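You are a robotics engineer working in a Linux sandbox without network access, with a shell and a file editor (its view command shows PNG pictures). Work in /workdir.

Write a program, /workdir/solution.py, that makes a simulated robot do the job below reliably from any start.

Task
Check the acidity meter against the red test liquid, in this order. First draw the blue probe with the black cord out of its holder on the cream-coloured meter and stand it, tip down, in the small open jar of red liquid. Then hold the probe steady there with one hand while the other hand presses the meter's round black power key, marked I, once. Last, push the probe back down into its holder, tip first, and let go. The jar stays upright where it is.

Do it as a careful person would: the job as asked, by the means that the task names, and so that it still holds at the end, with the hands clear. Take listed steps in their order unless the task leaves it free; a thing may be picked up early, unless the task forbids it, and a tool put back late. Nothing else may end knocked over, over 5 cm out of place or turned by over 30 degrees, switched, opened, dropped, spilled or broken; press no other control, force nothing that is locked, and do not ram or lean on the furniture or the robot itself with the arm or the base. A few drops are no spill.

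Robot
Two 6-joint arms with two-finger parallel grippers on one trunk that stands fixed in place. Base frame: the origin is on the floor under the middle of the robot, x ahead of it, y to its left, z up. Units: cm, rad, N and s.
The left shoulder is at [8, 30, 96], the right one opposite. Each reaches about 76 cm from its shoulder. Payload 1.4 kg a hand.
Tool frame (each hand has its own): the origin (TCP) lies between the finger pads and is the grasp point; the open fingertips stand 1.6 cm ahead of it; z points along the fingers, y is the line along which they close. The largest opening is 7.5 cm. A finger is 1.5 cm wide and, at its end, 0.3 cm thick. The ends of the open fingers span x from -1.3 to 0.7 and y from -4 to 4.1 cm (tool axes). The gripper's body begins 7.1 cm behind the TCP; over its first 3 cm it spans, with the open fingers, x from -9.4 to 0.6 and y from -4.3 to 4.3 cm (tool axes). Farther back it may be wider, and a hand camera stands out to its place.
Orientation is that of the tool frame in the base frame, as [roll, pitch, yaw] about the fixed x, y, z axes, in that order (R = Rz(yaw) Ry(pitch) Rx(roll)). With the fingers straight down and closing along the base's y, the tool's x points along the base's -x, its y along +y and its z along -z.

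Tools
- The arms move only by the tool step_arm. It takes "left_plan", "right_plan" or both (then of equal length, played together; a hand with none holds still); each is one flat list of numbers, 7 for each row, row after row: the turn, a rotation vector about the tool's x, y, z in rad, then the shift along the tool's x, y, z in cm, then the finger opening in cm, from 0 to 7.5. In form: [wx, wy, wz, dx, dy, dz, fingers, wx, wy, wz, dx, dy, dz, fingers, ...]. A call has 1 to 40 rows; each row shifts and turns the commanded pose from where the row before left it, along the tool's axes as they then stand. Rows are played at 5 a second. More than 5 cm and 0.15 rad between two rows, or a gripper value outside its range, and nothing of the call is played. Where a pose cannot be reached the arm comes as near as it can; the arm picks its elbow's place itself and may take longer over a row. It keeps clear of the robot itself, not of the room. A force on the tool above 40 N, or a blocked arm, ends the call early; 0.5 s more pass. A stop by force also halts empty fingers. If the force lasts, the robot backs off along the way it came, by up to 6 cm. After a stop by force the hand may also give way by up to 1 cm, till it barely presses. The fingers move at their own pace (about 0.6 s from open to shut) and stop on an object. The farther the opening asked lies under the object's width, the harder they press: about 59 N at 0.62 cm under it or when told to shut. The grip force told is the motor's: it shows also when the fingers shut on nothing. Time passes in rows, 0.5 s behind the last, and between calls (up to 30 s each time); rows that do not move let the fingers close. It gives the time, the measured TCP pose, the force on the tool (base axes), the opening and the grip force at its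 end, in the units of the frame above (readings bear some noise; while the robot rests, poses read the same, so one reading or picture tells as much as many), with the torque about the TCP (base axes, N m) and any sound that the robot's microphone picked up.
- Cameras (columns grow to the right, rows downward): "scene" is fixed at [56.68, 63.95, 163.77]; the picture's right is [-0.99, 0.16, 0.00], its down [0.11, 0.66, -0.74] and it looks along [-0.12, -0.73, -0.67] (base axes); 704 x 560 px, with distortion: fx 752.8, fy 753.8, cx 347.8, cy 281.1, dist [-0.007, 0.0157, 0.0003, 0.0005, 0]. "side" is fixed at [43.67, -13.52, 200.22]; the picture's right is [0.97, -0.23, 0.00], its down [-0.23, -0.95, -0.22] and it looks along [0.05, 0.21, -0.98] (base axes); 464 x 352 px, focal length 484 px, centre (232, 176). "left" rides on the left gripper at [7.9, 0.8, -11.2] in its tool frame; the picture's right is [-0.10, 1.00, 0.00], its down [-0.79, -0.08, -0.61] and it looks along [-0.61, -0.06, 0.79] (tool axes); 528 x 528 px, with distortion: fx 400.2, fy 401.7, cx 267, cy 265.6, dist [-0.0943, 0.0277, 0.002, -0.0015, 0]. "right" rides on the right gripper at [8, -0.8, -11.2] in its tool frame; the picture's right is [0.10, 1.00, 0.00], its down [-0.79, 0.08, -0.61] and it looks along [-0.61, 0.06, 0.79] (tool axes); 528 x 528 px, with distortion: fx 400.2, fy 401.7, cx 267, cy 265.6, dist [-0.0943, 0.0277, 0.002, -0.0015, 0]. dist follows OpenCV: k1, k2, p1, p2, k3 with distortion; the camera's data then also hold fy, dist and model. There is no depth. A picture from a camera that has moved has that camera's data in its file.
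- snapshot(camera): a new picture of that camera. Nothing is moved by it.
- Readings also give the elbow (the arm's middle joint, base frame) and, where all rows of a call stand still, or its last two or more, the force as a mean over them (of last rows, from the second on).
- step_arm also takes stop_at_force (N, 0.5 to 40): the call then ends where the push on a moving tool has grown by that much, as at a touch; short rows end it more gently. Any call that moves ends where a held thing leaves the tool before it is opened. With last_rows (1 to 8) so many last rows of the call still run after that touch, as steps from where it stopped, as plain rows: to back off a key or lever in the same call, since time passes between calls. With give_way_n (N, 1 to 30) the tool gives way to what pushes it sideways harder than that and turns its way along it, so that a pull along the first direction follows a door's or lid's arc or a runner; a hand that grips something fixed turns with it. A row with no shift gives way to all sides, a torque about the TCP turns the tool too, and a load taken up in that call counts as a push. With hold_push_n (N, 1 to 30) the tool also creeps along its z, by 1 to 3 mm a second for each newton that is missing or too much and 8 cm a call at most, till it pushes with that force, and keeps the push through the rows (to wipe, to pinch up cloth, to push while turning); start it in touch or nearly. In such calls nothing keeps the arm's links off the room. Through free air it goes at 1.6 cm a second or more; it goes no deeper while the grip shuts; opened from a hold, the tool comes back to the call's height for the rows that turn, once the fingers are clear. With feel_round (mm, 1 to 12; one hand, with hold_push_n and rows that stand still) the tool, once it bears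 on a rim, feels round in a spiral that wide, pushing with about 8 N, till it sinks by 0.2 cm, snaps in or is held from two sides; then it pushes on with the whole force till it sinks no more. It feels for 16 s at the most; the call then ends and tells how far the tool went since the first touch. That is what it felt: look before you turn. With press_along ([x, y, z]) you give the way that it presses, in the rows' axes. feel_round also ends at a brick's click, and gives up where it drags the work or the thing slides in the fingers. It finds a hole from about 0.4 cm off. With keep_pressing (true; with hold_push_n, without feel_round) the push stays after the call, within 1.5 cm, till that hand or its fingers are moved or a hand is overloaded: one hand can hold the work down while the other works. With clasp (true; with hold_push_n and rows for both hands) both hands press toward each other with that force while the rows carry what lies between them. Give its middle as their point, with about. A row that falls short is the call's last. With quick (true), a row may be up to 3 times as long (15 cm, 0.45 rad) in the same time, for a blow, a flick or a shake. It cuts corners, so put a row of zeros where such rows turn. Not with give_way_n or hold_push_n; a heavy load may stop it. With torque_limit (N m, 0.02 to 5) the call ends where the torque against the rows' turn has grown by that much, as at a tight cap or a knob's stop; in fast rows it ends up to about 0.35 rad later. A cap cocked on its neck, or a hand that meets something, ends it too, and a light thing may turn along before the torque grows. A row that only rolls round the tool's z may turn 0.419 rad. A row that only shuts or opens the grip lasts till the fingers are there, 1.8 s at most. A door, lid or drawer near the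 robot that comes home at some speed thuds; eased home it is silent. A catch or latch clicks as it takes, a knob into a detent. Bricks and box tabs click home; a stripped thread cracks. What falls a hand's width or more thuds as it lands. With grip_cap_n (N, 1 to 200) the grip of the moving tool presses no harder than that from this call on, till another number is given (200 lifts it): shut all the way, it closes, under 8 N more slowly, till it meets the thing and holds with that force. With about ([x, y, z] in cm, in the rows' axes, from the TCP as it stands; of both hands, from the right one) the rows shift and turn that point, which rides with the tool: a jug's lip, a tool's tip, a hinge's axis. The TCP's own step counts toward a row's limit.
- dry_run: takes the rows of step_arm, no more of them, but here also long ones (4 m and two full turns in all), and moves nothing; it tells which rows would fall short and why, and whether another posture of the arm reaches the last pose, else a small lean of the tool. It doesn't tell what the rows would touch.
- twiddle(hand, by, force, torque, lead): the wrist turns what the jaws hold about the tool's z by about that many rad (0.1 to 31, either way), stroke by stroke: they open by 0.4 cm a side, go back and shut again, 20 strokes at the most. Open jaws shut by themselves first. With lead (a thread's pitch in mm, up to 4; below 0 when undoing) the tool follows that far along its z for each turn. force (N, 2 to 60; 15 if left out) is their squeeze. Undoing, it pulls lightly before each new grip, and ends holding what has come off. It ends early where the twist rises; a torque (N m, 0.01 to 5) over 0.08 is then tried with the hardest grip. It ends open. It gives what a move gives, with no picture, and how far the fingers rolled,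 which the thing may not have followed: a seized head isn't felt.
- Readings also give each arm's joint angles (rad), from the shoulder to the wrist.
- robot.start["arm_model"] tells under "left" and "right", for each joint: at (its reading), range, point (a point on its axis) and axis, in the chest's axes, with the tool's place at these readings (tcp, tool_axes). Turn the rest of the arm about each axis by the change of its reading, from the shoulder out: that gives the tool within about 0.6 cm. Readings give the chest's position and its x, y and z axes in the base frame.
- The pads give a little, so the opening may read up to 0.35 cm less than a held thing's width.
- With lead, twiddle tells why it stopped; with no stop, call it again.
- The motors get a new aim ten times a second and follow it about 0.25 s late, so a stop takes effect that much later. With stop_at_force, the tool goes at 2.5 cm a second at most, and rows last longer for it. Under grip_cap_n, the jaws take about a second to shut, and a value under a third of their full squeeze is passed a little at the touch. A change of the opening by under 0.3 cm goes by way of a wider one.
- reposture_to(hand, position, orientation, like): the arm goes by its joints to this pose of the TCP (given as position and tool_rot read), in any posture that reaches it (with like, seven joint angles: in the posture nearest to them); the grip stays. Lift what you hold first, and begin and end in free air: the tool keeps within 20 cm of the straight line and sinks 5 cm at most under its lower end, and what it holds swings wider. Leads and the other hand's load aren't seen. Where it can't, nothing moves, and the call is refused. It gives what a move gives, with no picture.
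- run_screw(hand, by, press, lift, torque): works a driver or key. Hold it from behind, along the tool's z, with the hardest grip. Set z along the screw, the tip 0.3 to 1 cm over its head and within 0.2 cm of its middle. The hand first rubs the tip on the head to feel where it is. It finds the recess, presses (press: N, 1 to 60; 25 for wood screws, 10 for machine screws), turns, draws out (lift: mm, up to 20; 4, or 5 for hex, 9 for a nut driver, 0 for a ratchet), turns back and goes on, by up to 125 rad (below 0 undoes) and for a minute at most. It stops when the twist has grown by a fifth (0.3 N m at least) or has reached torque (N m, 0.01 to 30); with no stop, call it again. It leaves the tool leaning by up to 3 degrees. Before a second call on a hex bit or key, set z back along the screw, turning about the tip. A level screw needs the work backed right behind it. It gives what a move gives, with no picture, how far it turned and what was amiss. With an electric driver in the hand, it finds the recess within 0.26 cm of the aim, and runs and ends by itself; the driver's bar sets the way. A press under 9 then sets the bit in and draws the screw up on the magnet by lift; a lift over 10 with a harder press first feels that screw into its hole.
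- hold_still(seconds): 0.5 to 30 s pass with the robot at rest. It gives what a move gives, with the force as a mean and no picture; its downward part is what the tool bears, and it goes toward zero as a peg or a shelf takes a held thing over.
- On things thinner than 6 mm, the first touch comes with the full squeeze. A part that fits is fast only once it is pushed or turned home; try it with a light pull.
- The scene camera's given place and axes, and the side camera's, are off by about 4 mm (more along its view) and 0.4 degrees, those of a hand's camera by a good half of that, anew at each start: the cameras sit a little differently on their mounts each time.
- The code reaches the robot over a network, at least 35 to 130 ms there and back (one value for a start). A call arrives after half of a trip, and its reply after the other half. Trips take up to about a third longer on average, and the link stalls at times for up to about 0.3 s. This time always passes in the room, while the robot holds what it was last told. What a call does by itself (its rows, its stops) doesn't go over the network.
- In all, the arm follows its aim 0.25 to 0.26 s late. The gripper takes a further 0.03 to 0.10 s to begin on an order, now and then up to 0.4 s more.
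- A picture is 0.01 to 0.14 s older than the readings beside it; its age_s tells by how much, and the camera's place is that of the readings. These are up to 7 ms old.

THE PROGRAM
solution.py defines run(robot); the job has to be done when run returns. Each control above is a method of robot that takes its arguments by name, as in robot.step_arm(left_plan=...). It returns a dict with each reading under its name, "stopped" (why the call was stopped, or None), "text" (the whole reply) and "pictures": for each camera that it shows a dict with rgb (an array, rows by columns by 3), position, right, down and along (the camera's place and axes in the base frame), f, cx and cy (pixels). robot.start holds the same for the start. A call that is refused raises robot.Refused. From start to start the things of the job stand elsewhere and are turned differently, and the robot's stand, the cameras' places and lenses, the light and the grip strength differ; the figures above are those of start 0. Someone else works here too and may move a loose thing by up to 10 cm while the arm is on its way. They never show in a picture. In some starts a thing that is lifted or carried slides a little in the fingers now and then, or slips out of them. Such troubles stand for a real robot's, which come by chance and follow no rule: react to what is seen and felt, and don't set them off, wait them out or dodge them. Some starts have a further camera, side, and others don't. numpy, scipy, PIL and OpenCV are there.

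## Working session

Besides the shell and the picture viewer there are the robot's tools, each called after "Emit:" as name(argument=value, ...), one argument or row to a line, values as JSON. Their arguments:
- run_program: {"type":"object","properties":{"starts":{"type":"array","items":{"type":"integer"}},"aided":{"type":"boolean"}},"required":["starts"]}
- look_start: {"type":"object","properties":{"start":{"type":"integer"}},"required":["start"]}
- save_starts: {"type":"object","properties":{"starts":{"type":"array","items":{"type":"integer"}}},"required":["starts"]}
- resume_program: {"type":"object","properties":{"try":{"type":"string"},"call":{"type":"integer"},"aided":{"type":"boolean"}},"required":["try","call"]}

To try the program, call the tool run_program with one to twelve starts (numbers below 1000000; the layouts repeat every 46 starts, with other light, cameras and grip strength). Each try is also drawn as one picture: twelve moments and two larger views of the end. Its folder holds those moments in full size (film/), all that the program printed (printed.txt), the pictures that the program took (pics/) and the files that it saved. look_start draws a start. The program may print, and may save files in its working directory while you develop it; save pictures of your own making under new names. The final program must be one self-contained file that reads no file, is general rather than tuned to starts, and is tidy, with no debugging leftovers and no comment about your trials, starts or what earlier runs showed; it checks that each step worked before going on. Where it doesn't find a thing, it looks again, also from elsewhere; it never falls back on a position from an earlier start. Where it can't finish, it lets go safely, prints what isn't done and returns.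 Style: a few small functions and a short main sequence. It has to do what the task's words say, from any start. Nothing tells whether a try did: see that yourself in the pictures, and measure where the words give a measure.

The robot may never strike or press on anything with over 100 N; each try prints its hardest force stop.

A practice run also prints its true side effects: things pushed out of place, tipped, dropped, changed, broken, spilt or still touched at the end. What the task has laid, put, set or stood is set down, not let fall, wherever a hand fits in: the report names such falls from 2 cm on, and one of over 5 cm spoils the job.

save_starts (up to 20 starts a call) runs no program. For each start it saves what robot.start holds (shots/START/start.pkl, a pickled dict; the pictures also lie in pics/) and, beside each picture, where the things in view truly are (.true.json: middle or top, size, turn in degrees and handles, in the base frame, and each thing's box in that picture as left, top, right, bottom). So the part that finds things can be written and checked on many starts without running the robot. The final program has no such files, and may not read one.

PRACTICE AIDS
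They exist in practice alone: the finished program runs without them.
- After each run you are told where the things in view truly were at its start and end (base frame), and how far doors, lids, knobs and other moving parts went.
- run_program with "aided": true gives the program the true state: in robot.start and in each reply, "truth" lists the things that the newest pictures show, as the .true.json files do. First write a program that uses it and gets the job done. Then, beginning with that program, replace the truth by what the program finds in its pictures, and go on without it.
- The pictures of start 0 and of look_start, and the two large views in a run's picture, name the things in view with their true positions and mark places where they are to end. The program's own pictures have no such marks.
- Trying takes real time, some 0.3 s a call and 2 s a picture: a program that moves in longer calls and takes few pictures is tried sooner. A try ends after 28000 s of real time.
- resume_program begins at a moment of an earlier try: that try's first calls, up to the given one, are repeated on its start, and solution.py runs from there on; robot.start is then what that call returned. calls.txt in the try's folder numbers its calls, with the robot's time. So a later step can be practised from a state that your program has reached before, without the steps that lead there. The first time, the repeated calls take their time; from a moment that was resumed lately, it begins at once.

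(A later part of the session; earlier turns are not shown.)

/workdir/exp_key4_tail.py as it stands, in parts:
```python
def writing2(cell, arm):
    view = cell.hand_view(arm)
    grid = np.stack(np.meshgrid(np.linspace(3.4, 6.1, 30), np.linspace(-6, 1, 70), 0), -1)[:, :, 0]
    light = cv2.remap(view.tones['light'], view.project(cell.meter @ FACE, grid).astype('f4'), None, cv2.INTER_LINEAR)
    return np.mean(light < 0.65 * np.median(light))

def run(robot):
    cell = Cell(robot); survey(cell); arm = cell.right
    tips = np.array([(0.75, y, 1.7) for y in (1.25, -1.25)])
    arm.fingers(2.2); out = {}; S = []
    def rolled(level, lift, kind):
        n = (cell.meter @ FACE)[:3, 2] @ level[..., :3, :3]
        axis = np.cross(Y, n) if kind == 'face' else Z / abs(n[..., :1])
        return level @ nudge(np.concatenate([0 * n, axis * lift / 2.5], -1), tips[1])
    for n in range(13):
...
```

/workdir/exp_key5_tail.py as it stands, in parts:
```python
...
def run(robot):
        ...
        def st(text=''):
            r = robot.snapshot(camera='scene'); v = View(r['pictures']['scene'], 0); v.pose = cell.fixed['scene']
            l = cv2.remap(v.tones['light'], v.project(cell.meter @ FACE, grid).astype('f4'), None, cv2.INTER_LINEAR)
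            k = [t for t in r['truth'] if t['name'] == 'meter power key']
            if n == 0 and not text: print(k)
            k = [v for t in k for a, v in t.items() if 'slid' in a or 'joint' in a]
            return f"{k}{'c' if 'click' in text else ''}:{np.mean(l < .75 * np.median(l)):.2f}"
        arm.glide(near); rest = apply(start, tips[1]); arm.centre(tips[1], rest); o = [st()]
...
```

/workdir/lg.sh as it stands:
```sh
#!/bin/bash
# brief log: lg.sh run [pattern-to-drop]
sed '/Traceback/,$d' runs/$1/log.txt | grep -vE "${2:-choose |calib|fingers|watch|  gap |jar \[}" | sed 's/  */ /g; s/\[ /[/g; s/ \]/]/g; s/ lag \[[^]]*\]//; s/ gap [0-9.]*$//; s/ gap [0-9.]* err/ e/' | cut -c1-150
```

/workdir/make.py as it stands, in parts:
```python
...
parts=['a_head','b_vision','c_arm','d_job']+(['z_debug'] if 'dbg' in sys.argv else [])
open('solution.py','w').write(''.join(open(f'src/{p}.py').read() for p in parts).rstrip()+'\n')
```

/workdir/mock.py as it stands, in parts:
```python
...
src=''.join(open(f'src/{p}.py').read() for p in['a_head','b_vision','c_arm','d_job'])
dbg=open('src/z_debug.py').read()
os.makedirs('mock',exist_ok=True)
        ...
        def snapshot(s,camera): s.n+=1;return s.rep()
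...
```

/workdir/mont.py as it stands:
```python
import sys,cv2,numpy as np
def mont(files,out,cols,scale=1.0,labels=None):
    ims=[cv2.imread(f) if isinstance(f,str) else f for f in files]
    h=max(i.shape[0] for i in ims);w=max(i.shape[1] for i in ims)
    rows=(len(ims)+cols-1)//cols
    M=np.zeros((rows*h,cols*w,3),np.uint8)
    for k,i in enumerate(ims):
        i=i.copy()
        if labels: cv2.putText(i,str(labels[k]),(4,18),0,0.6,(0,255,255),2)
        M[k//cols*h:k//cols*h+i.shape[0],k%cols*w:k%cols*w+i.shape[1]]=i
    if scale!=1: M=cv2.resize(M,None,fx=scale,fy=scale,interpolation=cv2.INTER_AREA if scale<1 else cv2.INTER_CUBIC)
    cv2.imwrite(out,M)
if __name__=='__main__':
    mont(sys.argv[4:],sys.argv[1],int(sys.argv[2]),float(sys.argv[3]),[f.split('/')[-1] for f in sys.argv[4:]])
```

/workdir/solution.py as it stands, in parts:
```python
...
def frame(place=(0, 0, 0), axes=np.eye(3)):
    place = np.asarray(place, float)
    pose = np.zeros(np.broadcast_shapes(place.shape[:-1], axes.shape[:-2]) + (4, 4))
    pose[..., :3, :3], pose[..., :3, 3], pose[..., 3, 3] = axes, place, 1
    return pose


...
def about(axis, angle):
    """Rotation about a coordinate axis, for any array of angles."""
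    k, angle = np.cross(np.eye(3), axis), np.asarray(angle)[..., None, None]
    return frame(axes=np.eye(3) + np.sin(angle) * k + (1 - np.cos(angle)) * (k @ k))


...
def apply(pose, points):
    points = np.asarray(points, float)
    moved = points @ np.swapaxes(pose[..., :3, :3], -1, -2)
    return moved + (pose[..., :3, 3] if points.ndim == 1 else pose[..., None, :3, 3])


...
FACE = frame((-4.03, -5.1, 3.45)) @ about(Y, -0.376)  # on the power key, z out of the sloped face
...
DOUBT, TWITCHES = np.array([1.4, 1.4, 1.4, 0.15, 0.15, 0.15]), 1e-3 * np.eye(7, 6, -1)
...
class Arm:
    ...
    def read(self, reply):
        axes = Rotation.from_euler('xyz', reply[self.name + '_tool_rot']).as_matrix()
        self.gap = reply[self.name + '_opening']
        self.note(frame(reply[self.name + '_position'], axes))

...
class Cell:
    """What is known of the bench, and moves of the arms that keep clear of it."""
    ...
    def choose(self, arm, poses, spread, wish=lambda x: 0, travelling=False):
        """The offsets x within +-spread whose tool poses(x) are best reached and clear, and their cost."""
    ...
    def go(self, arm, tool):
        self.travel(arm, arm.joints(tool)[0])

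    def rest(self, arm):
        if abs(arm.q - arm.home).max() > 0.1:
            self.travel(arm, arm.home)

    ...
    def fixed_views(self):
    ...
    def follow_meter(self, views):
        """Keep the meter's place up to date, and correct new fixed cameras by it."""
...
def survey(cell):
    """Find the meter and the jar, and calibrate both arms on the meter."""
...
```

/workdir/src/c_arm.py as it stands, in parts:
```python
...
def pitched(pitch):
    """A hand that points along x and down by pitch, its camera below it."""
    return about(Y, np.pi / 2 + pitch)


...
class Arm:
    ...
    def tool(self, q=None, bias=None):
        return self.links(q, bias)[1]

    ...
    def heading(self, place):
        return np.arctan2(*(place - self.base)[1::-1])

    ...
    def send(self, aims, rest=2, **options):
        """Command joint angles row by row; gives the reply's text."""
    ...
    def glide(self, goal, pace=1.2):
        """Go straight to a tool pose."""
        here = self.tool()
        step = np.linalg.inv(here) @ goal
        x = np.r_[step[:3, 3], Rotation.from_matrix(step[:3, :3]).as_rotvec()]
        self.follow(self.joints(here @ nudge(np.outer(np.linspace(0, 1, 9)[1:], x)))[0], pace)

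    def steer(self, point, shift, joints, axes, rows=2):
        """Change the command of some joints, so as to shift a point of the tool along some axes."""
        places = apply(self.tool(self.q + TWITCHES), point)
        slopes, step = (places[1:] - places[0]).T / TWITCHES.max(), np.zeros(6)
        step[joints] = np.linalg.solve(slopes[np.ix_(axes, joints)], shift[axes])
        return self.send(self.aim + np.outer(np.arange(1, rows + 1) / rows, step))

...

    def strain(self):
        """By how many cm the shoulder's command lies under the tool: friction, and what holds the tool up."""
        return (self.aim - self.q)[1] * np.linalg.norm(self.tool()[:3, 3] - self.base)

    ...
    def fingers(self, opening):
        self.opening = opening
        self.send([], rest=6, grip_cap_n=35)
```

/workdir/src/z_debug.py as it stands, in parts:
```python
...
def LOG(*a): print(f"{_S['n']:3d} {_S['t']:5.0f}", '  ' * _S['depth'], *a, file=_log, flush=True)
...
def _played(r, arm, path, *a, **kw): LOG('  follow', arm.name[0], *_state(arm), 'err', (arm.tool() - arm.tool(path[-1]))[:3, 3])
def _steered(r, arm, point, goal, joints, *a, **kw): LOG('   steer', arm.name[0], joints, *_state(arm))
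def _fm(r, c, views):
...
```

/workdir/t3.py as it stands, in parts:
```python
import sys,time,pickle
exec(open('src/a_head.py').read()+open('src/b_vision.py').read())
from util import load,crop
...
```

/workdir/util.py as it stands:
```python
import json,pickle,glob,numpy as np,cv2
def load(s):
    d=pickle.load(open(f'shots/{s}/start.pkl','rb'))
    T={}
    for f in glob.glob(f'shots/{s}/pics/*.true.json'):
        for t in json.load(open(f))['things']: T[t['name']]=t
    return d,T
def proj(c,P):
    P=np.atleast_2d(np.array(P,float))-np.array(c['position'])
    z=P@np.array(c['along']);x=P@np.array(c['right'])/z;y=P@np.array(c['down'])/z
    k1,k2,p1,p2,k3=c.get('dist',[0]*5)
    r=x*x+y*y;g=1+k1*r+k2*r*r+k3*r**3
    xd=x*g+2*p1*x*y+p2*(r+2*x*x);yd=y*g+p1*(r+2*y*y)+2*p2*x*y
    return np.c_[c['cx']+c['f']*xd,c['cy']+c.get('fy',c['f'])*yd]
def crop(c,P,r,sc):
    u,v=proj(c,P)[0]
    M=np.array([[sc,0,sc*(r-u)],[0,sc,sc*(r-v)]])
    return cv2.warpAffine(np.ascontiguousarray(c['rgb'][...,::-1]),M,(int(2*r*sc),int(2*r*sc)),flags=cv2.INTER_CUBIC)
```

```bash
cd /workdir && python - <<'EOF'
t=open('exp_key5_tail.py').read()
t=t.replace("            if n == 0 and not text: print(k)\n","").replace("k = [v for t in k for a, v in t.items() if 'slid' in a or 'joint' in a]","k = round(100 * k[0]['now']) if k else '?'").replace(''':{np.mean(l < .75 * np.median(l)):.2f}"''',''':{100 * np.mean(l < .75 * np.median(l)):.0f}"''')
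open('exp_key5_tail.py','w').write(t)
s=''.join(open(f'src/{p}.py').read() for p in ['a_head','b_vision','c_arm','d_job'])+t+open('src/z_debug.py').read()
open('solution.py','w').write(s); compile(s,'s','exec')
EOF
```

```text
(no output)
```

Emit:
run_program(
  starts=[10],
  aided=true,
)

```text
start 10: the program ran to its end; ended at 224 s after 200 calls; force stops 0; side effects: none; picture: runs/023_start10/film.png
truly, at the start (base frame, cm): meter probe middle [68.5, -7.4, 98.5], turned -90.0 degrees; red buffer jar middle [49.8, -0.2, 93.7], turned -122.0 degrees; meter power key middle [64.5, -12.5, 93.4], slid to -0.0 (shut 0.0, open 0.2); probe holder top [68.5, -7.4, 90.9], turned -90.0 degrees; yellow screw cap middle [47.0, 35.0, 97.1], turned -90.0 degrees; yellow buffer jar middle [47.0, 35.0, 93.7], turned -90.0 degrees; white screw cap middle [45.0, 45.0, 97.1], turned -90.0 degrees; sample jar middle [45.0, 45.0, 93.7], turned -90.0 degrees; pump inlet tube middle [36.5, -62.2, 93.3]; red screw cap middle [42.0, 14.0, 90.7], turned -90.0 degrees; tube connector middle [34.7, -62.9, 90.7], turned -52.0 degrees; thumb nut middle [59.5, 25.0, 93.3], turned -90.0 degrees; green test lead middle [53.6, -51.7, 109.5]; peristaltic pump middle [46.4, -67.0, 98.2], turned -73.0 degrees; pump speed knob middle [43.8, -71.6, 104.1], turned to 135.0 degrees (shut 0.0, open 270.0); thumb nut middle [59.5, 17.0, 93.3], turned -90.0 degrees
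truly, at the end (base frame, cm): meter probe middle [68.9, -6.6, 98.5], turned -90.0 degrees; red buffer jar middle [49.8, -0.2, 93.7], turned -122.0 degrees; meter power key middle [64.8, -11.6, 93.4], slid to -0.0 (shut 0.0, open 0.2); probe holder top [68.9, -6.6, 90.9], turned -91.0 degrees; calibration key middle [64.7, -16.6, 93.4], slid to -0.0 (shut 0.0, open 0.2); acidity meter middle [68.7, -12.2, 94.0], turned -91.0 degrees; supply power switch middle [59.8, -28.8, 93.5], turned to -12.0 degrees (shut -12.0, open 12.0); output key middle [60.0, -32.4, 93.6], slid to -0.0 (shut 0.0, open 0.2); dial middle [80.0, 0.5, 94.8], turned to 0.0 degrees (shut 0.0, open 355.0); current supply middle [68.6, -34.0, 95.8], turned -90.0 degrees; current supply cord middle [80.9, -23.6, 91.0]; green banana plug middle [62.7, -35.2, 102.5], turned -90.0 degrees; kitchen timer middle [80.0, 0.5, 91.7], turned -90.0 degrees; parts tray middle [72.0, 7.5, 91.1], turned -86.0 degrees; probe cord middle [86.5, -6.1, 93.7]; current supply plug middle [88.2, -21.0, 97.5], turned -90.0 degrees
truly, parts that move: meter power key slides from 0 (shut) to 2 (open) mm: -0 at the start, -0 to 1.3 on the way, -0 at the end; pump speed knob turns from 0 (shut) to 270 (open) degrees: 135 at the start, 135 to 135 on the way, 135 at the end; tube clamp lever turns from 0 (shut) to 70 (open) degrees: -0 at the start, -0 to -0 on the way, -0 at the end; calibration key slides from 0 (shut) to 2 (open) mm: -0 at the start, -0 to -0 on the way, -0 at the end; dial turns from 0 (shut) to 355 (open) degrees: 0 at the start, 0 to 0 on the way, 0 at the end; supply power switch turns from -12 (shut) to 12 (open) degrees: -12 at the start, -12 to -12 on the way, -12 at the end; output key slides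 from 0 (shut) to 2 (open) mm: -0 at the start, -0 to -0 on the way, -0 at the end; counter zero key slides from 0 (shut) to 2 (open) mm: -0 at the start, -0 to -0 on the way, -0 at the end
tool 0:14 0:12 | 0:13 0:15 0:16 0:19 0:21 0:24 1:26 5c:29 9:33 13:34 13:36 12:38 | 13:37 13:36 13:36 10:35 6:33 2:32 0:31 0:29 0:27 0:26 0:24 0:23 | 0:21
face 0:9 0:10 | 0:11 0:11 0:14 0:15 0:19 0:22 0:25 3:28 8c:33 12:34 13:37 13:39 | 13:38 13:37 13:38 10:38 5:35 0:32 0:29 0:26 0:24 0:22 0:19 0:17 | 0:13
tool 0:13 0:10 | 12c:37 | 0:31 | 0:33
face 0:23 0:23 | 13c:40 | 0:28 | 0:25
tool 0:26 0:22 | 0:29 6c:32 13:40 | 10:37 0:34 0:32 | 0:31
[np.float64(0.0), np.float64(0.0), np.float64(0.0), np.float64(0.12857142857142856), np.float64(0.13095238095238096), np.float64(0.13)]
```

```bash
cd /workdir && python - <<'EOF'
import glob,cv2,json,numpy as np
from mont import mont
from util import crop
p=sorted(glob.glob('runs/023_start10/pics/*scene.png')); print(len(p))
ims=[]
for f in p[-(27+1+27+1+5+1+5+1+9+1):]:
    d=json.load(open(f[:-3]+'json')); d['rgb']=cv2.imread(f)[...,::-1]
    ims.append(crop(d,(68.6,-14.8,95.2),22,2.2))
mont(ims,'m.png',14,labels=list(range(len(ims))))
EOF
```

```text
86
```

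View /workdir/m.png

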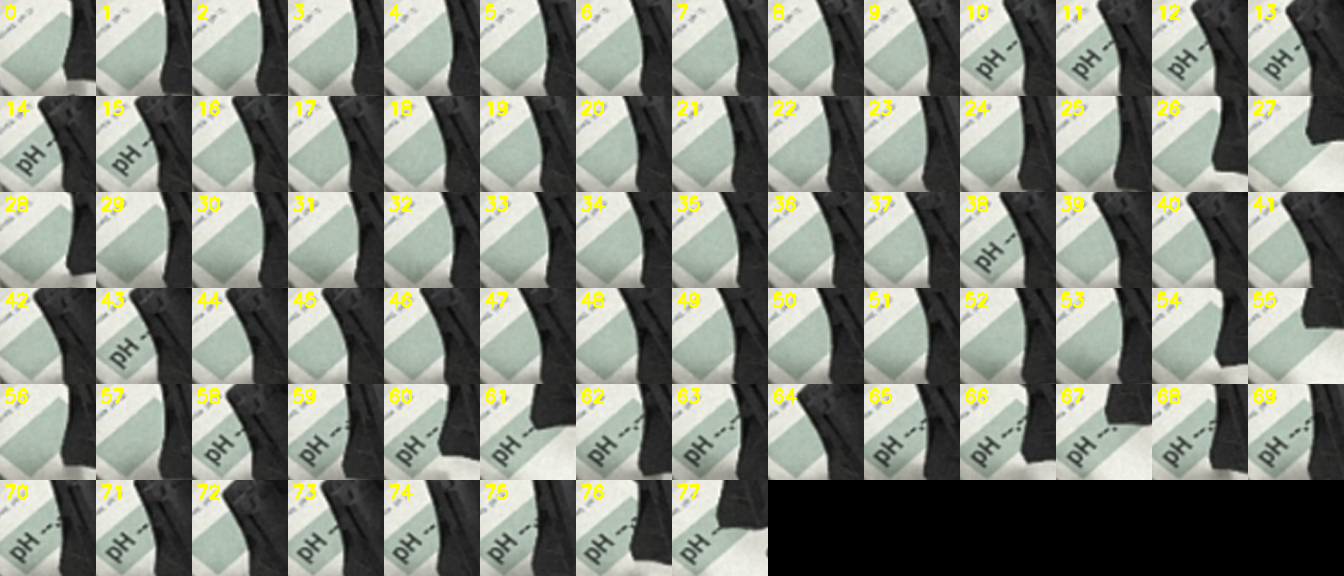

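```bash
cd /workdir; python - <<'EOF'
def sub(path, old, new):
    s = open(path).read()
    assert s.count(old) == 1, (path, old, s.count(old))
    open(path, 'w').write(s.replace(old, new))
s=open('src/c_arm.py').read()
a=s.index('    def steer('); b=s.index('    def strain(')
s=s[:a]+'''    def steer(self, joints, measure, change, rows=2):
        """Shift the command of some joints, so that a measure of the tool's pose changes by so much."""
        values, step = measure(self.tool(self.q + TWITCHES)), np.zeros(6)
        step[joints] = np.linalg.solve((values[1:] - values[0])[joints].T / TWITCHES.max(), change)
        return self.send(self.aim + np.outer(np.arange(1, rows + 1) / rows, step))

    def centre(self, point, goal, within=0.1):
        """Bring a point that hangs below the wrist over a goal. The wrist does it, as it sticks least."""
        for _ in range(10):
            miss = (goal - apply(self.tool(), point))[:2]
            if np.hypot(*miss) > within:
                self.steer([3, 4], lambda tool: apply(tool, point)[:, :2], 0.7 * miss, int(np.hypot(*miss) / 0.5) + 2)

    def lower(self, by):
        """Command the tool down by the shoulder alone: near the bench that leaves its place as it is."""
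        self.steer([1], lambda tool: tool[:, 2:3, 3], [-by], int(abs(by) / 0.4) + 2)

'''+s[b:]
open('src/c_arm.py','w').write(s)
sub('src/z_debug.py',"def _steered(r, arm, point, goal, joints, *a, **kw)","def _steered(r, arm, joints, *a, **kw)")
t=open('exp_key4_tail.py').read()
t=t[:t.index('def run(')]+'''
TIPS = np.array([(0.75, y, 1.7) for y in (1.25, -1.25)])
def run(robot):
    cell = Cell(robot); survey(cell); arm = cell.right
    arm.fingers(2.2); out = []; S = []
    def depth():
        k = [t for t in robot.snapshot(camera='right')['truth'] if t['name'] == 'meter power key']
        return round(100 * k[0]['now']) if k else '?'
    for n in range(11):
        face = cell.meter @ FACE; key = face[:3, 3]
        def poses(x):
            hand = about(Z, arm.heading(key) + x[:, 0]) @ pitched(0.5 + x[:, 1])
            nx, ny, _ = (face[:3, 2] @ hand[:, :3, :3]).T
            level = frame(key - 0.15 * face[:3, 2]) @ hand @ about(Z, np.arctan(ny / nx)) @ frame(-TIPS[0])
            raised = level @ frame(TIPS[1]) @ about(Z, 0.16 / np.hypot(nx, ny)) @ frame(-TIPS[1])
            return frame(np.outer((6, 1.2, 0.7), Z)) @ raised[:, None]
        (far, near, _), x, _ = cell.choose(arm, poses, [0.6, 0.25])
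        if n == 0: cell.go(arm, far)
        else: arm.glide(far)
        cell.follow_meter(cell.fixed_views()[:1]); S.append(writing2(cell, arm))
        if n: out[-1] += ' ok' if (S[-1] > .04) != (S[-2] > .04) else ' XX'
        if n == 10: break
        arm.glide(near); rest = apply(near, TIPS[1]) - 1.2 * Z; arm.centre(TIPS[1], rest)
        arm.lower(apply(arm.tool(), TIPS[1])[2] - rest[2] + 1.8)
        def tips(tool): return apply(np.linalg.inv(face) @ tool, TIPS).reshape(-1, 6)[:, [2, 4, 5]]
        def rock(by, rows=1): return 'click' in arm.steer([3, 4, 5], tips, [-by, 0, 0], rows)
        def rise(): return tips(arm.tool())[0] @ (1, 0, -1)
        where = lambda: apply(np.linalg.inv(cell.meter @ FACE) @ arm.tool(), TIPS).ravel()
        LOG('landed', where(), 'pitch', x + (0, .5)); r0 = rise()
        c = rock(r0 - 0.22, 4); k = 0
        while not c and k < 22: c = rock(0.015); k += 1
        d1, r1 = depth(), rise(); extra = (0.03, 0.045)[n % 2]
        rock(extra, 2); d2, r2 = depth(), rise(); LOG('pressed', where())
        rock(-0.35, 2); arm.lower(-5)
        out.append(f'{k} {100*r1:.0f}>{100*r2:.0f} d{d1}>{d2}')
    print(' | '.join(out))
'''
open('exp_key6_tail.py','w').write(t)
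s=''.join(open(f'src/{p}.py').read() for p in ['a_head','b_vision','c_arm','d_job'])+t+open('src/z_debug.py').read()
open('solution.py','w').write(s); compile(s,'s','exec')
EOF
```

```text
(no output)
```

Emit:
run_program(
  starts=[1,5,10,41],
  aided=true,
)

```text
start 1: the program ran to its end; ended at 88 s after 51 calls; force stops 0; side effects: meter power is still touched; picture: runs/024_start1/film.png
truly, at the start (base frame, cm): meter probe middle [68.5, 7.6, 98.5], turned -90.0 degrees; red buffer jar middle [48.7, 22.3, 93.7], turned -170.0 degrees; meter power key middle [64.5, 2.5, 93.4], slid to -0.0 (shut 0.0, open 0.2); probe holder top [68.5, 7.6, 90.9], turned -90.0 degrees; tube clamp lever middle [37.4, -48.5, 101.0], turned to -0.0 degrees (shut 0.0, open 70.0); pump inlet tube middle [36.5, -47.2, 93.3]; tube connector middle [34.7, -47.9, 90.7], turned -52.0 degrees; red screw cap middle [42.0, 29.0, 90.7], turned -90.0 degrees; pump track shoe middle [38.4, -54.5, 99.5], slid to -0.0 (shut 0.0, open 0.6); pump direction switch middle [41.3, -49.5, 103.9], turned to 0.0 degrees (shut -25.0, open 25.0); pump rotor middle [38.7, -54.4, 96.2], turned to 0.0 degrees (shut 0.0, open 360.0); feed tube middle [32.4, -62.0, 94.7]; pump speed knob middle [43.8, -56.6, 104.1], turned to 135.0 degrees (shut 0.0, open 270.0); peristaltic pump middle [46.4, -52.0, 98.2], turned -73.0 degrees; yellow screw cap middle [47.0, 50.0, 97.1], turned -90.0 degrees; yellow buffer jar middle [47.0, 50.0, 93.7], turned -90.0 degrees
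truly, at the end (base frame, cm): meter probe middle [68.5, 7.6, 98.5], turned -90.0 degrees; red buffer jar middle [48.7, 22.3, 93.7], turned -170.0 degrees; meter power key middle [64.6, 2.5, 93.3], slid to 0.08 (shut 0.0, open 0.2); probe holder top [68.5, 7.6, 90.9], turned -90.0 degrees; calibration key middle [64.5, -2.5, 93.4], slid to -0.0 (shut 0.0, open 0.2); acidity meter middle [68.5, 2.0, 94.0], turned -90.0 degrees; supply power switch middle [59.8, -13.8, 93.5], turned to -12.0 degrees (shut -12.0, open 12.0); current supply cord middle [80.9, -8.6, 91.0]; current supply middle [68.6, -19.0, 95.8], turned -90.0 degrees; dial middle [80.0, 15.5, 94.8], turned to 0.0 degrees (shut 0.0, open 355.0); kitchen timer middle [80.0, 15.5, 91.7], turned -90.0 degrees; green banana plug middle [62.7, -20.2, 102.5], turned -90.0 degrees; parts tray middle [72.0, 22.5, 91.1], turned -86.0 degrees; probe cord middle [86.4, 8.6, 93.7]; stir bar middle [72.0, 23.5, 90.8], turned -30.0 degrees; current supply plug middle [88.2, -6.0, 97.5], turned -90.0 degrees
truly, parts that move: meter power key slides from 0 (shut) to 2 (open) mm: -0 at the start, -0 to 0.8 on the way, 0.8 at the end; tube clamp lever turns from 0 (shut) to 70 (open) degrees: -0 at the start, -0 to -0 on the way, -0 at the end; pump track shoe slides from 0 (shut) to 6 (open) mm: -0 at the start, -0 to -0 on the way, -0 at the end; pump direction switch turns from -25 (shut) to 25 (open) degrees: 0 at the start, 0 to 0 on the way, 0 at the end; pump rotor turns from 0 (shut) to 360 (open) degrees: 0 at the start, 0 to 0 on the way, 0 at the end; pump speed knob turns from 0 (shut) to 270 (open) degrees: 135 at the start, 135 to 135 on the way, 135 at the end; calibration key slides from 0 (shut) to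 2 (open) mm: -0 at the start, -0 to -0 on the way, -0 at the end; supply power switch turns from -12 (shut) to 12 (open) degrees: -12 at the start, -12 to -12 on the way, -12 at the end
EXC Refused('row 1 steps farther than a row can; nothing moved')

start 5: the program ran to its end; ended at 537 s after 350 calls; force stops 0; side effects: none; picture: runs/024_start5/film.png
truly, at the start (base frame, cm): meter probe middle [78.5, -2.4, 98.5], turned -90.0 degrees; red buffer jar middle [45.4, -2.0, 93.7], turned 90.0 degrees; meter power key middle [74.5, -7.5, 93.4], slid to -0.0 (shut 0.0, open 0.2); probe holder top [78.5, -2.4, 90.9], turned -90.0 degrees; red screw cap middle [52.0, 19.0, 90.7], turned -90.0 degrees; yellow buffer jar middle [57.0, 40.0, 93.7], turned -90.0 degrees; yellow screw cap middle [57.0, 40.0, 97.1], turned -90.0 degrees; sample jar middle [55.0, 50.0, 93.7], turned -90.0 degrees; white screw cap middle [55.0, 50.0, 97.1], turned -90.0 degrees; tube clamp lever middle [47.4, -58.5, 101.0], turned to -0.0 degrees (shut 0.0, open 70.0); current knob middle [69.1, -33.0, 93.6], turned to 0.0 degrees (shut 0.0, open 270.0); thumb nut middle [69.5, 30.0, 93.3], turned -90.0 degrees; output key middle [70.0, -27.4, 93.6], slid to -0.0 (shut 0.0, open 0.2); thumb nut middle [69.5, 22.0, 93.3], turned -90.0 degrees; supply power switch middle [69.8, -23.8, 93.5], turned to -12.0 degrees (shut -12.0, open 12.0); counter zero key middle [70.0, -34.2, 98.3], slid to -0.0 (shut 0.0, open 0.2)
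truly, at the end (base frame, cm): meter probe middle [78.5, -2.4, 98.5], turned -90.0 degrees; red buffer jar middle [45.4, -2.0, 93.7], turned 90.0 degrees; meter power key middle [74.5, -7.5, 93.4], slid to -0.0 (shut 0.0, open 0.2); probe holder top [78.5, -2.4, 90.9], turned -90.0 degrees; calibration key middle [74.5, -12.5, 93.4], slid to -0.0 (shut 0.0, open 0.2); acidity meter middle [78.5, -8.0, 94.0], turned -90.0 degrees; supply power switch middle [69.8, -23.8, 93.5], turned to -12.0 degrees (shut -12.0, open 12.0); output key middle [70.0, -27.4, 93.6], slid to -0.0 (shut 0.0, open 0.2); green banana plug middle [72.7, -30.2, 102.5], turned -90.0 degrees; current supply middle [78.6, -29.0, 95.8], turned -90.0 degrees; current supply cord middle [90.9, -18.6, 91.0]; dial middle [90.0, 5.5, 94.8], turned to 0.0 degrees (shut 0.0, open 355.0); kitchen timer middle [90.0, 5.5, 91.7], turned -90.0 degrees; current supply plug middle [98.2, -16.0, 97.5], turned -90.0 degrees; yellow banana plug middle [74.5, -34.0, 102.5], turned -90.0 degrees; probe cord middle [96.4, -1.4, 93.7]
truly, parts that move: meter power key slides from 0 (shut) to 2 (open) mm: -0 at the start, -0 to 0.8 on the way, -0 at the end; tube clamp lever turns from 0 (shut) to 70 (open) degrees: -0 at the start, -0 to -0 on the way, -0 at the end; current knob turns from 0 (shut) to 270 (open) degrees: 0 at the start, 0 to 0 on the way, 0 at the end; output key slides from 0 (shut) to 2 (open) mm: -0 at the start, -0 to -0 on the way, -0 at the end; supply power switch turns from -12 (shut) to 12 (open) degrees: -12 at the start, -12 to -12 on the way, -12 at the end; counter zero key slides from 0 (shut) to 2 (open) mm: -0 at the start, -0 to -0 on the way, -0 at the end; pump speed knob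 turns from 0 (shut) to 270 (open) degrees: 135 at the start, 135 to 135 on the way, 135 at the end; calibration key slides from 0 (shut) to 2 (open) mm: -0 at the start, -0 to -0 on the way, -0 at the end
EXC Trouble('the right arm was stopped: out of reach')

start 10: the program ran to its end; ended at 77 s after 45 calls; force stops 0; side effects: ph meter is still touched; meter power is still touched; picture: runs/024_start10/film.png
truly, at the start (base frame, cm): meter probe middle [68.5, -7.4, 98.5], turned -90.0 degrees; red buffer jar middle [49.8, -0.2, 93.7], turned -122.0 degrees; meter power key middle [64.5, -12.5, 93.4], slid to -0.0 (shut 0.0, open 0.2); probe holder top [68.5, -7.4, 90.9], turned -90.0 degrees; yellow screw cap middle [47.0, 35.0, 97.1], turned -90.0 degrees; yellow buffer jar middle [47.0, 35.0, 93.7], turned -90.0 degrees; white screw cap middle [45.0, 45.0, 97.1], turned -90.0 degrees; sample jar middle [45.0, 45.0, 93.7], turned -90.0 degrees; pump inlet tube middle [36.5, -62.2, 93.3]; red screw cap middle [42.0, 14.0, 90.7], turned -90.0 degrees; tube connector middle [34.7, -62.9, 90.7], turned -52.0 degrees; thumb nut middle [59.5, 25.0, 93.3], turned -90.0 degrees; green test lead middle [53.6, -51.7, 109.5]; peristaltic pump middle [46.4, -67.0, 98.2], turned -73.0 degrees; pump speed knob middle [43.8, -71.6, 104.1], turned to 135.0 degrees (shut 0.0, open 270.0); thumb nut middle [59.5, 17.0, 93.3], turned -90.0 degrees
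truly, at the end (base frame, cm): meter probe middle [68.6, -7.4, 98.5], turned -90.0 degrees; red buffer jar middle [49.8, -0.2, 93.7], turned -122.0 degrees; meter power key middle [64.6, -12.5, 93.3], slid to 0.09 (shut 0.0, open 0.2); probe holder top [68.6, -7.4, 90.9], turned -90.0 degrees; calibration key middle [64.6, -17.5, 93.4], slid to -0.0 (shut 0.0, open 0.2); acidity meter middle [68.6, -13.0, 94.0], turned -90.0 degrees; supply power switch middle [59.8, -28.8, 93.5], turned to -12.0 degrees (shut -12.0, open 12.0); output key middle [60.0, -32.4, 93.6], slid to -0.0 (shut 0.0, open 0.2); current supply cord middle [80.9, -23.6, 91.0]; current supply middle [68.6, -34.0, 95.8], turned -90.0 degrees; dial middle [80.0, 0.5, 94.8], turned to 0.0 degrees (shut 0.0, open 355.0); kitchen timer middle [80.0, 0.5, 91.7], turned -90.0 degrees; green banana plug middle [62.7, -35.2, 102.5], turned -90.0 degrees; parts tray middle [72.0, 7.5, 91.1], turned -86.0 degrees; probe cord middle [86.4, -6.4, 93.7]; stir bar middle [72.0, 8.5, 90.8], turned -30.0 degrees
truly, parts that move: meter power key slides from 0 (shut) to 2 (open) mm: -0 at the start, -0 to 0.9 on the way, 0.9 at the end; pump speed knob turns from 0 (shut) to 270 (open) degrees: 135 at the start, 135 to 135 on the way, 135 at the end; tube clamp lever turns from 0 (shut) to 70 (open) degrees: -0 at the start, -0 to -0 on the way, -0 at the end; calibration key slides from 0 (shut) to 2 (open) mm: -0 at the start, -0 to -0 on the way, -0 at the end; dial turns from 0 (shut) to 355 (open) degrees: 0 at the start, 0 to 0 on the way, 0 at the end; supply power switch turns from -12 (shut) to 12 (open) degrees: -12 at the start, -12 to -12 on the way, -12 at the end; output key slides from 0 (shut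) to 2 (open) mm: -0 at the start, -0 to -0 on the way, -0 at the end; current knob turns from 0 (shut) to 270 (open) degrees: 0 at the start, 0 to 0 on the way, 0 at the end
EXC Refused('row 1 steps farther than a row can; nothing moved')

start 41: the program ran to its end; ended at 76 s after 45 calls; force stops 0; side effects: ph meter is still touched; meter power is still touched; picture: runs/024_start41/film.png
truly, at the start (base frame, cm): meter probe middle [68.5, -22.4, 98.5], turned -90.0 degrees; red buffer jar middle [50.0, -10.7, 93.7], turned -83.0 degrees; meter power key middle [64.5, -27.5, 93.4], slid to -0.0 (shut 0.0, open 0.2); probe holder top [68.5, -22.4, 90.9], turned -90.0 degrees; white screw cap middle [45.0, 30.0, 97.1], turned -90.0 degrees; sample jar middle [45.0, 30.0, 93.7], turned -90.0 degrees; yellow screw cap middle [47.0, 20.0, 97.1], turned -90.0 degrees; yellow buffer jar middle [47.0, 20.0, 93.7], turned -90.0 degrees; bench scale tare button middle [61.1, 27.6, 91.9], slid to -0.0 (shut 0.0, open 0.2); heat knob middle [57.6, 46.0, 93.2], turned to 0.0 degrees (shut 0.0, open 270.0); red screw cap middle [42.0, -1.0, 90.7], turned -90.0 degrees; thumb nut middle [59.5, 10.0, 93.3], turned -90.0 degrees; green test lead middle [53.6, -66.7, 109.5]; current knob middle [59.1, -53.0, 93.6], turned to 0.0 degrees (shut 0.0, open 270.0); supply power switch middle [59.8, -43.8, 93.5], turned to -12.0 degrees (shut -12.0, open 12.0); salt-crusted titanium electrode middle [62.7, 18.8, 90.0], turned -98.0 degrees
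truly, at the end (base frame, cm): meter probe middle [68.6, -22.4, 98.5], turned -90.0 degrees; red buffer jar middle [50.0, -10.7, 93.7], turned -83.0 degrees; meter power key middle [64.6, -27.5, 93.3], slid to 0.08 (shut 0.0, open 0.2); probe holder top [68.6, -22.4, 90.9], turned -90.0 degrees; calibration key middle [64.6, -32.5, 93.4], slid to -0.0 (shut 0.0, open 0.2); acidity meter middle [68.6, -28.0, 94.0], turned -90.0 degrees; supply power switch middle [59.8, -43.8, 93.5], turned to -12.0 degrees (shut -12.0, open 12.0); output key middle [60.0, -47.4, 93.6], slid to -0.0 (shut 0.0, open 0.2); current supply cord middle [80.9, -38.6, 91.0]; current supply middle [68.6, -49.0, 95.8], turned -90.0 degrees; dial middle [80.0, -14.5, 94.8], turned to 0.0 degrees (shut 0.0, open 355.0); kitchen timer middle [80.0, -14.5, 91.7], turned -90.0 degrees; parts tray middle [72.0, -7.5, 91.1], turned -86.0 degrees; green banana plug middle [62.7, -50.2, 102.5], turned -90.0 degrees; probe cord middle [86.4, -21.4, 93.7]; stir bar middle [72.0, -6.5, 90.8], turned -30.0 degrees
truly, parts that move: meter power key slides from 0 (shut) to 2 (open) mm: -0 at the start, -0 to 0.8 on the way, 0.8 at the end; bench scale tare button slides from 0 (shut) to 2 (open) mm: -0 at the start, -0 to -0 on the way, -0 at the end; heat knob turns from 0 (shut) to 270 (open) degrees: 0 at the start, 0 to 0 on the way, 0 at the end; current knob turns from 0 (shut) to 270 (open) degrees: 0 at the start, 0 to 0 on the way, 0 at the end; supply power switch turns from -12 (shut) to 12 (open) degrees: -12 at the start, -12 to -12 on the way, -12 at the end; calibration key slides from 0 (shut) to 2 (open) mm: -0 at the start, -0 to -0 on the way, -0 at the end; dial turns from 0 (shut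) to 355 (open) degrees: 0 at the start, 0 to 0 on the way, 0 at the end; output key slides from 0 (shut) to 2 (open) mm: -0 at the start, -0 to -0 on the way, -0 at the end
EXC Refused('row 1 steps farther than a row can; nothing moved')
```

```bash
cd /workdir; grep -E "landed|pressed|TEXT" runs/024_start5/log.txt | sed 's/  */ /g' | cut -c1-130 | head -24; sed '/Traceback/,$d' runs/024_start5/log.txt | grep steer | sed -n '2,9p;20,24p' | sed 's/  */ /g' | cut -c1-120; grep -E "choose" runs/024_start5/log.txt | tail -2
```

```text
 31 71 landed [ 0.38 0.05 0.5 0.4 -2.42 0.1 ] pitch [-0.2 0.37]
 57 100 pressed [-0.08 0.3 0.14 0.78 -2.04 0.25]
 65 121 landed [ 0.31 0.01 0.2 0.32 -2.46 -0.19] pitch [-0.21 0.37]
 91 150 pressed [-0.19 0.18 -0.2 0.69 -2.16 -0.07]
100 172 landed [ 0.5 0.1 0.51 0.81 -2.35 0.11] pitch [-0.11 0.35]
126 202 pressed [-0.14 -0.07 -0.15 0.96 -2.32 -0.02]
137 227 landed [ 0.36 0.09 0.5 0.63 -2.37 0.1 ] pitch [-0.13 0.35]
163 257 pressed [-0.17 0.11 -0.13 0.93 -2.13 0.01]
174 281 landed [ 0.41 0.14 0.46 0.7 -2.31 0.04] pitch [-0.13 0.35]
200 311 pressed [-0.22 0.1 -0.1 0.9 -2.13 0.02]
210 335 landed [ 0.32 0.04 0.42 0.56 -2.42 0.01] pitch [-0.15 0.35]
236 365 pressed [-0.33 0.04 -0.19 0.77 -2.2 -0.05]
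247 390 landed [ 0.34 0.1 0.43 0.6 -2.35 0. ] pitch [-0.14 0.35]
273 420 pressed [-0.26 0.08 -0.17 0.87 -2.15 -0.04]
283 443 landed [ 0.23 0.11 0.31 0.53 -2.33 -0.11] pitch [-0.13 0.35]
309 473 pressed [-0.23 0.05 -0.2 0.94 -2.16 -0.07]
320 498 landed [ 0.16 0.11 0.18 0.5 -2.33 -0.24] pitch [-0.12 0.35]
340 523 TEXT heard: click
343 524 pressed [-0.18 0.1 -0.29 0.95 -2.13 -0.21]
350 537 TEXT right hand out of reach, approached as far as the arm can: row 1 (row 1: the arm is stretched; short by 0.6 cm and 0.
 32 72 steer r [3, 4, 5] [-5.04 -5.69 5.46] [10. 21. 4.] lag [-0.4 1.2 0.7 0.5 0. -1.5] gap 2.22
 33 74 steer r [3, 4, 5] [-5.09 -5.52 5.49] [11. 21. 3.] lag [-0.5 1.3 0.5 0.8 0.3 -1.5] gap 2.22
 34 75 steer r [3, 4, 5] [-5.09 -5.5 5.51] [11. 21. 3.] lag [-0.5 1.3 0.4 0.9 0.1 -1.8] gap 2.22
 35 76 steer r [3, 4, 5] [-5.13 -5.4 5.51] [11. 21. 3.] lag [-0.5 1.4 0.4 0.9 0.3 -2. ] gap 2.22
 36 77 steer r [3, 4, 5] [-5.14 -5.36 5.53] [11. 21. 2.] lag [-0.6 1.4 0.2 1.1 0.4 -1.8] gap 2.22
 37 78 steer r [3, 4, 5] [-5.16 -5.27 5.51] [12. 21. 2.] lag [-0.6 1.4 0.2 1.1 0.5 -2.1] gap 2.22
 38 80 steer r [3, 4, 5] [-5.15 -5.28 5.52] [12. 21. 1.] lag [-0.6 1.3 0.5 0.9 0.4 -2.1] gap 2.22
 39 81 steer r [3, 4, 5] [-5.16 -5.26 5.52] [12. 21. 1.] lag [-0.6 1.4 0.2 1.2 0.5 -1.9] gap 2.22
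 50 94 steer r [3, 4, 5] [-5.03 -5.86 5.31] [13. 22. -7.] lag [-0.3 1.1 0.8 0.6 0. -0.7] gap 2.22
 51 95 steer r [3, 4, 5] [-5.08 -5.82 5.34] [14. 21. -7.] lag [-0.3 1.3 0.3 1. 0.1 -1.2] gap 2.22
 52 96 steer r [3, 4, 5] [-5.03 -6.02 5.28] [14. 21. -8.] lag [-0.2 1.4 -0.1 1.4 0. -0.6] gap 2.22
 53 98 steer r [3, 4, 5] [-5.05 -6.09 5.19] [14. 22. -9.] lag [-0.1 1.2 0.4 0.8 -0.1 -0.5] gap 2.22
 54 99 steer r [3, 4, 5] [-5.06 -6.11 5.16] [ 14. 22. -10.] lag [-0.1 1.3 0.1 1. -0.1 -0.4] gap 2.22
311   479    choose r [-0.12 -0.15] cost 45.3 gap 0.4 spare -0.0
345   530    choose r [-0.11 -0.15] cost 45.4 gap 0.4 spare -0.0
```

```bash
cd /workdir; for s in 10 12; do echo "== $s"; ./lg.sh 021_start$s "calib|fingers|watch|  gap |steer|press \[|choose " | awk '/ jar /{k=$0; sub(/.*TRUE/,"",k); if(k==l) next; l=k} {print}' | sed -n '/take left/,/press_key/p' | cut -c1-120 | grep -v "follow r"; done; echo == 0; ./lg.sh 021_start0 | sed -n '/put_back/,$p' | grep -v "follow r" | cut -c1-110 | head -42
```

```text
== 10
 25 49 take left
 28 63 follow l [-6.49 0.24 13.72] [-2. 1. -0.] e [-0.15 0.09 0.31]
 32 63 probe [0.11 0.26 8.41] tip [0.07 0.27 0.91] tilt 0.3 [0.23 0.42 0.54 0.6] TRUE [0. 0. 8.5] tilt 0
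 33 72 follow l [-0.36 0.36 13.65] [-1. 1. -0.] e [-0.13 0.1 0.43]
 34 74 draw left
 35 81 follow l [-0.2 0.34 8.73] [-0. -4. -3.] e [0.05 0.15 -0.63]
 41 85 probe [-0.88 0.3 16.59] tip [-0.37 -0.13 9.12] tilt 5.1 [0.48 0.98 0.9 0.71] TRUE [-0.9 0.3 16.6] tilt 5
 41 85 stand_in_jar left
 44 102 follow l [-19.06 7.45 8.58] [-35. 1. -0.] e [-0.09 0.01 -0.91]
 50 108 probe [-18.84 7.36 16.75] tip [-19.01 7.49 9.25] tilt 1.6 [0.44 0.92 0.08 0.67] TRUE [-18.8 7.3 16.8] tilt 1
 51 117 follow l [-18.9 7.37 0.3] [-35. 0. -0.] e [-0.1 0.01 -0.29]
 55 117 probe [-18.39 7.88 7.87] tip [-18.31 8.26 0.38] tilt 3.0 [0.46 0.77 0.02 0.4] TRUE [-18.5 7. 7.9] tilt 1
 55 117 press_key right
== 12
 25 55 take left
 27 67 follow l [-5.65 3.19 13.66] [-26. 6. 0.] e [-0.01 0.37 -0.25]
 31 67 probe [-0.11 -0.08 8.43] tip [-0.19 -0.15 0.93] tilt 0.8 [0.33 0.44 0. 0.58] TRUE [0. 0. 8.5] tilt 0
 32 74 follow l [-0.63 -0.11 13.34] [-27. 6. -1.] e [-0.27 -0.22 0.07]
 33 77 draw left
 34 85 follow l [-0.16 0.24 8.6] [-27. 7. 0.] e [0.04 0.14 -0.79]
 40 89 probe [0.1 0.06 16.91] tip [-0.17 0.22 9.41] tilt 2.4 [0.52 1. 0. 0.69] TRUE [-0.1 -0.1 17.] tilt 2
 40 89 stand_in_jar left
 43 108 follow l [-20.39 5.39 8.98] [-33. 5. -0.] e [-0.04 0.06 -0.51]
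 48 113 probe [-20.46 5.31 16.79] tip [-20.58 5.35 9.29] tilt 1.0 [0.58 0.98 0. 0.73] TRUE [-20.5 5.1 16.9] tilt 0
 49 122 follow l [-20.49 5.29 0.23] [-33. 5. 0.] e [-0.14 0.02 -0.37]
 53 122 probe [-20.28 5.37 7.79] tip [-19.98 5.99 0.32] tilt 5.2 [0.15 0.6 0.25 0.58] TRUE [-20.3 5.1 7.9] tilt 0
 53 122 press_key right
== 0
 89 182 put_back left
 89 182 line_up left
 92 200 follow l [-0.17 0.2 10.57] [-15. 6. 1.] e [-0.03 0.11 -0.33]
 94 208 steer l [1] [-0.3 0.21 9.49] [-15. 7. 1.]
 98 208 probe [0.07 0.03 16.89] tip [-0. 0.12 9.39] tilt 0.9 [0.56 0.96 0.94 0.29] TRUE [0.1 0. 16.9] tilt 1
 99 210 steer l [3, 4] [-0.16 0.14 9.4] [-15. 7. 1.]
100 212 steer l [1] [-0.18 0.17 9.24] [-15. 7. 1.]
104 212 probe [0.06 -0. 16.75] tip [-0.03 0.1 9.25] tilt 1.0 [0.56 0.98 0.94 0.27] TRUE [0.1 0. 16.8] tilt 1
104 212 inserted 0.10155310551225423 -1.1473563262477597
104 212 line_up left
106 224 follow l [-0.37 0.15 9.82] [-14. 7. 0.] e [-0.05 0.04 -1.07]
108 233 steer l [1] [-0.38 0.22 9.2] [-14. 7. 1.]
112 233 probe [-0.12 0.07 16.67] tip [-0.24 0.18 9.18] tilt 1.3 [0.5 0.98 0.9 0.17] TRUE [-0.1 0.1 16.7] tilt 
113 236 steer l [3, 4] [-0.29 0.13 9.17] [-14. 7. 1.]
114 237 steer l [3, 4] [-0.31 0.15 9.31] [-14. 7. 1.]
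115 238 steer l [3, 4] [-0.22 0.1 9.49] [-14. 7. 1.]
116 240 steer l [1] [-0. 0.04 9.1] [-14. 7. 1.]
117 241 steer l [1] [0.04 -0.03 8.32] [-14. 7. 1.]
118 243 steer l [1] [0.17 -0.05 8.03] [-14. 7. 1.]
119 245 steer l [1] [0.47 -0.24 8.02] [-14. 7. 1.]
120 246 steer l [1] [0.8 -0.45 7.98] [-14. 6. 1.]
124 246 probe [0.93 -0.5 15.54] tip [1.02 -0.45 8.04] tilt 0.8 [0.52 1. 0.94 0.25] TRUE [1. -0.5 15.6] tilt 1
124 246 inserted 1.106310214967121 0.05542486680008096
125 250 steer l [1] [0.46 -0.21 8.16] [-14. 6. 1.]
126 252 steer l [1] [0.05 0.09 8.52] [-14. 7. 1.]
127 253 steer l [1] [-0.04 0.12 9.65] [-14. 6. 1.]
127 253 line_up left
129 267 follow l [-0.43 0.29 10.2] [-14. 7. 0.] e [-0.21 0.13 -0.7]
134 273 probe [-0.5 0.1 17.39] tip [-0.85 0.17 9.9] tilt 2.7 [0.56 1. 0.96 0.25] TRUE [-0.5 0. 17.4] tilt 2
135 276 follow l [-0.35 0.06 10.17] [-13. 5. 1.] e [-0.12 -0.01 -0.73]
136 278 steer l [1] [-0.12 0.02 10.02] [-13. 5. 1.]
140 278 probe [0.21 0.17 17.53] tip [0.15 0.21 10.03] tilt 0.6 [0.54 0.96 0.96 0.23] TRUE [0.2 0.2 17.5] tilt 
141 280 steer l [3, 4] [-0.19 0.19 9.46] [-13. 5. 1.]
142 281 steer l [3, 4] [-0.16 0.12 9.56] [-13. 5. 1.]
143 283 steer l [3, 4] [-0.19 0.03 9.56] [-14. 5. 1.]
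144 284 steer l [3, 4] [-0.12 0.06 9.64] [-14. 5. 1.]
145 286 steer l [1] [-0.06 0.01 9.46] [-14. 5. 1.]
149 286 probe [0.21 -0.04 16.92] tip [0.07 0.06 9.42] tilt 1.4 [0.56 0.98 0.94 0.12] TRUE [0.2 -0.1 16.9] tilt
150 288 steer l [3, 4] [-0.2 0.11 9.08] [-14. 5. 1.]
154 288 probe [0.18 -0.07 16.56] tip [-0.02 0.05 9.07] tilt 1.8 [0.58 1. 0.94 0.04] TRUE [0.2 -0.1 16.6] tilt 
154 288 inserted 0.05003807771829544 -0.9652870754862306
155 291 steer l [1] [-0.2 0.09 9.62] [-14. 5. 1.]
```

```bash
cd /workdir
python - <<'EOF'
import glob,cv2
from mont import mont
f=[]
for s in (1,10,41):
    p=sorted(glob.glob(f'runs/024_start{s}/pics/*right.png')); f+=p[-2:]
mont([cv2.resize(cv2.imread(x)[190:330,140:420],None,fx=1.6,fy=1.6,interpolation=cv2.INTER_CUBIC) for x in f],'m.png',2)
EOF
grep -E "gap" runs/021_start17/log.txt | tail -5 | sed 's/  */ /g' | cut -c1-130
```

```text
 32 78 follow l [-0.2 0.42 13.54] [-28. 1. -0.] lag [-0.3 0.9 -0.9 0.8 -0.7 -0.2] gap 4.51 err [-0.04 0.08 0.23]
 33 81 gap l 1.44
 33 81 choose l [-0. -0.3] cost 8.0 gap 0.9 spare 0.5
 34 87 follow l [-0.14 0.29 8.97] [-27. -1. 0.] lag [-0.2 0.8 -1.3 0.4 0.2 -0.2] gap 1.44 err [ 0.06 0.19 -0.41]
 35 89 steer l [1] [-0.14 0.38 9.54] [-27. -2. 0.] lag [-0.2 -1.2 0.1 -0.7 0.2 -0.4] gap 1.44
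```

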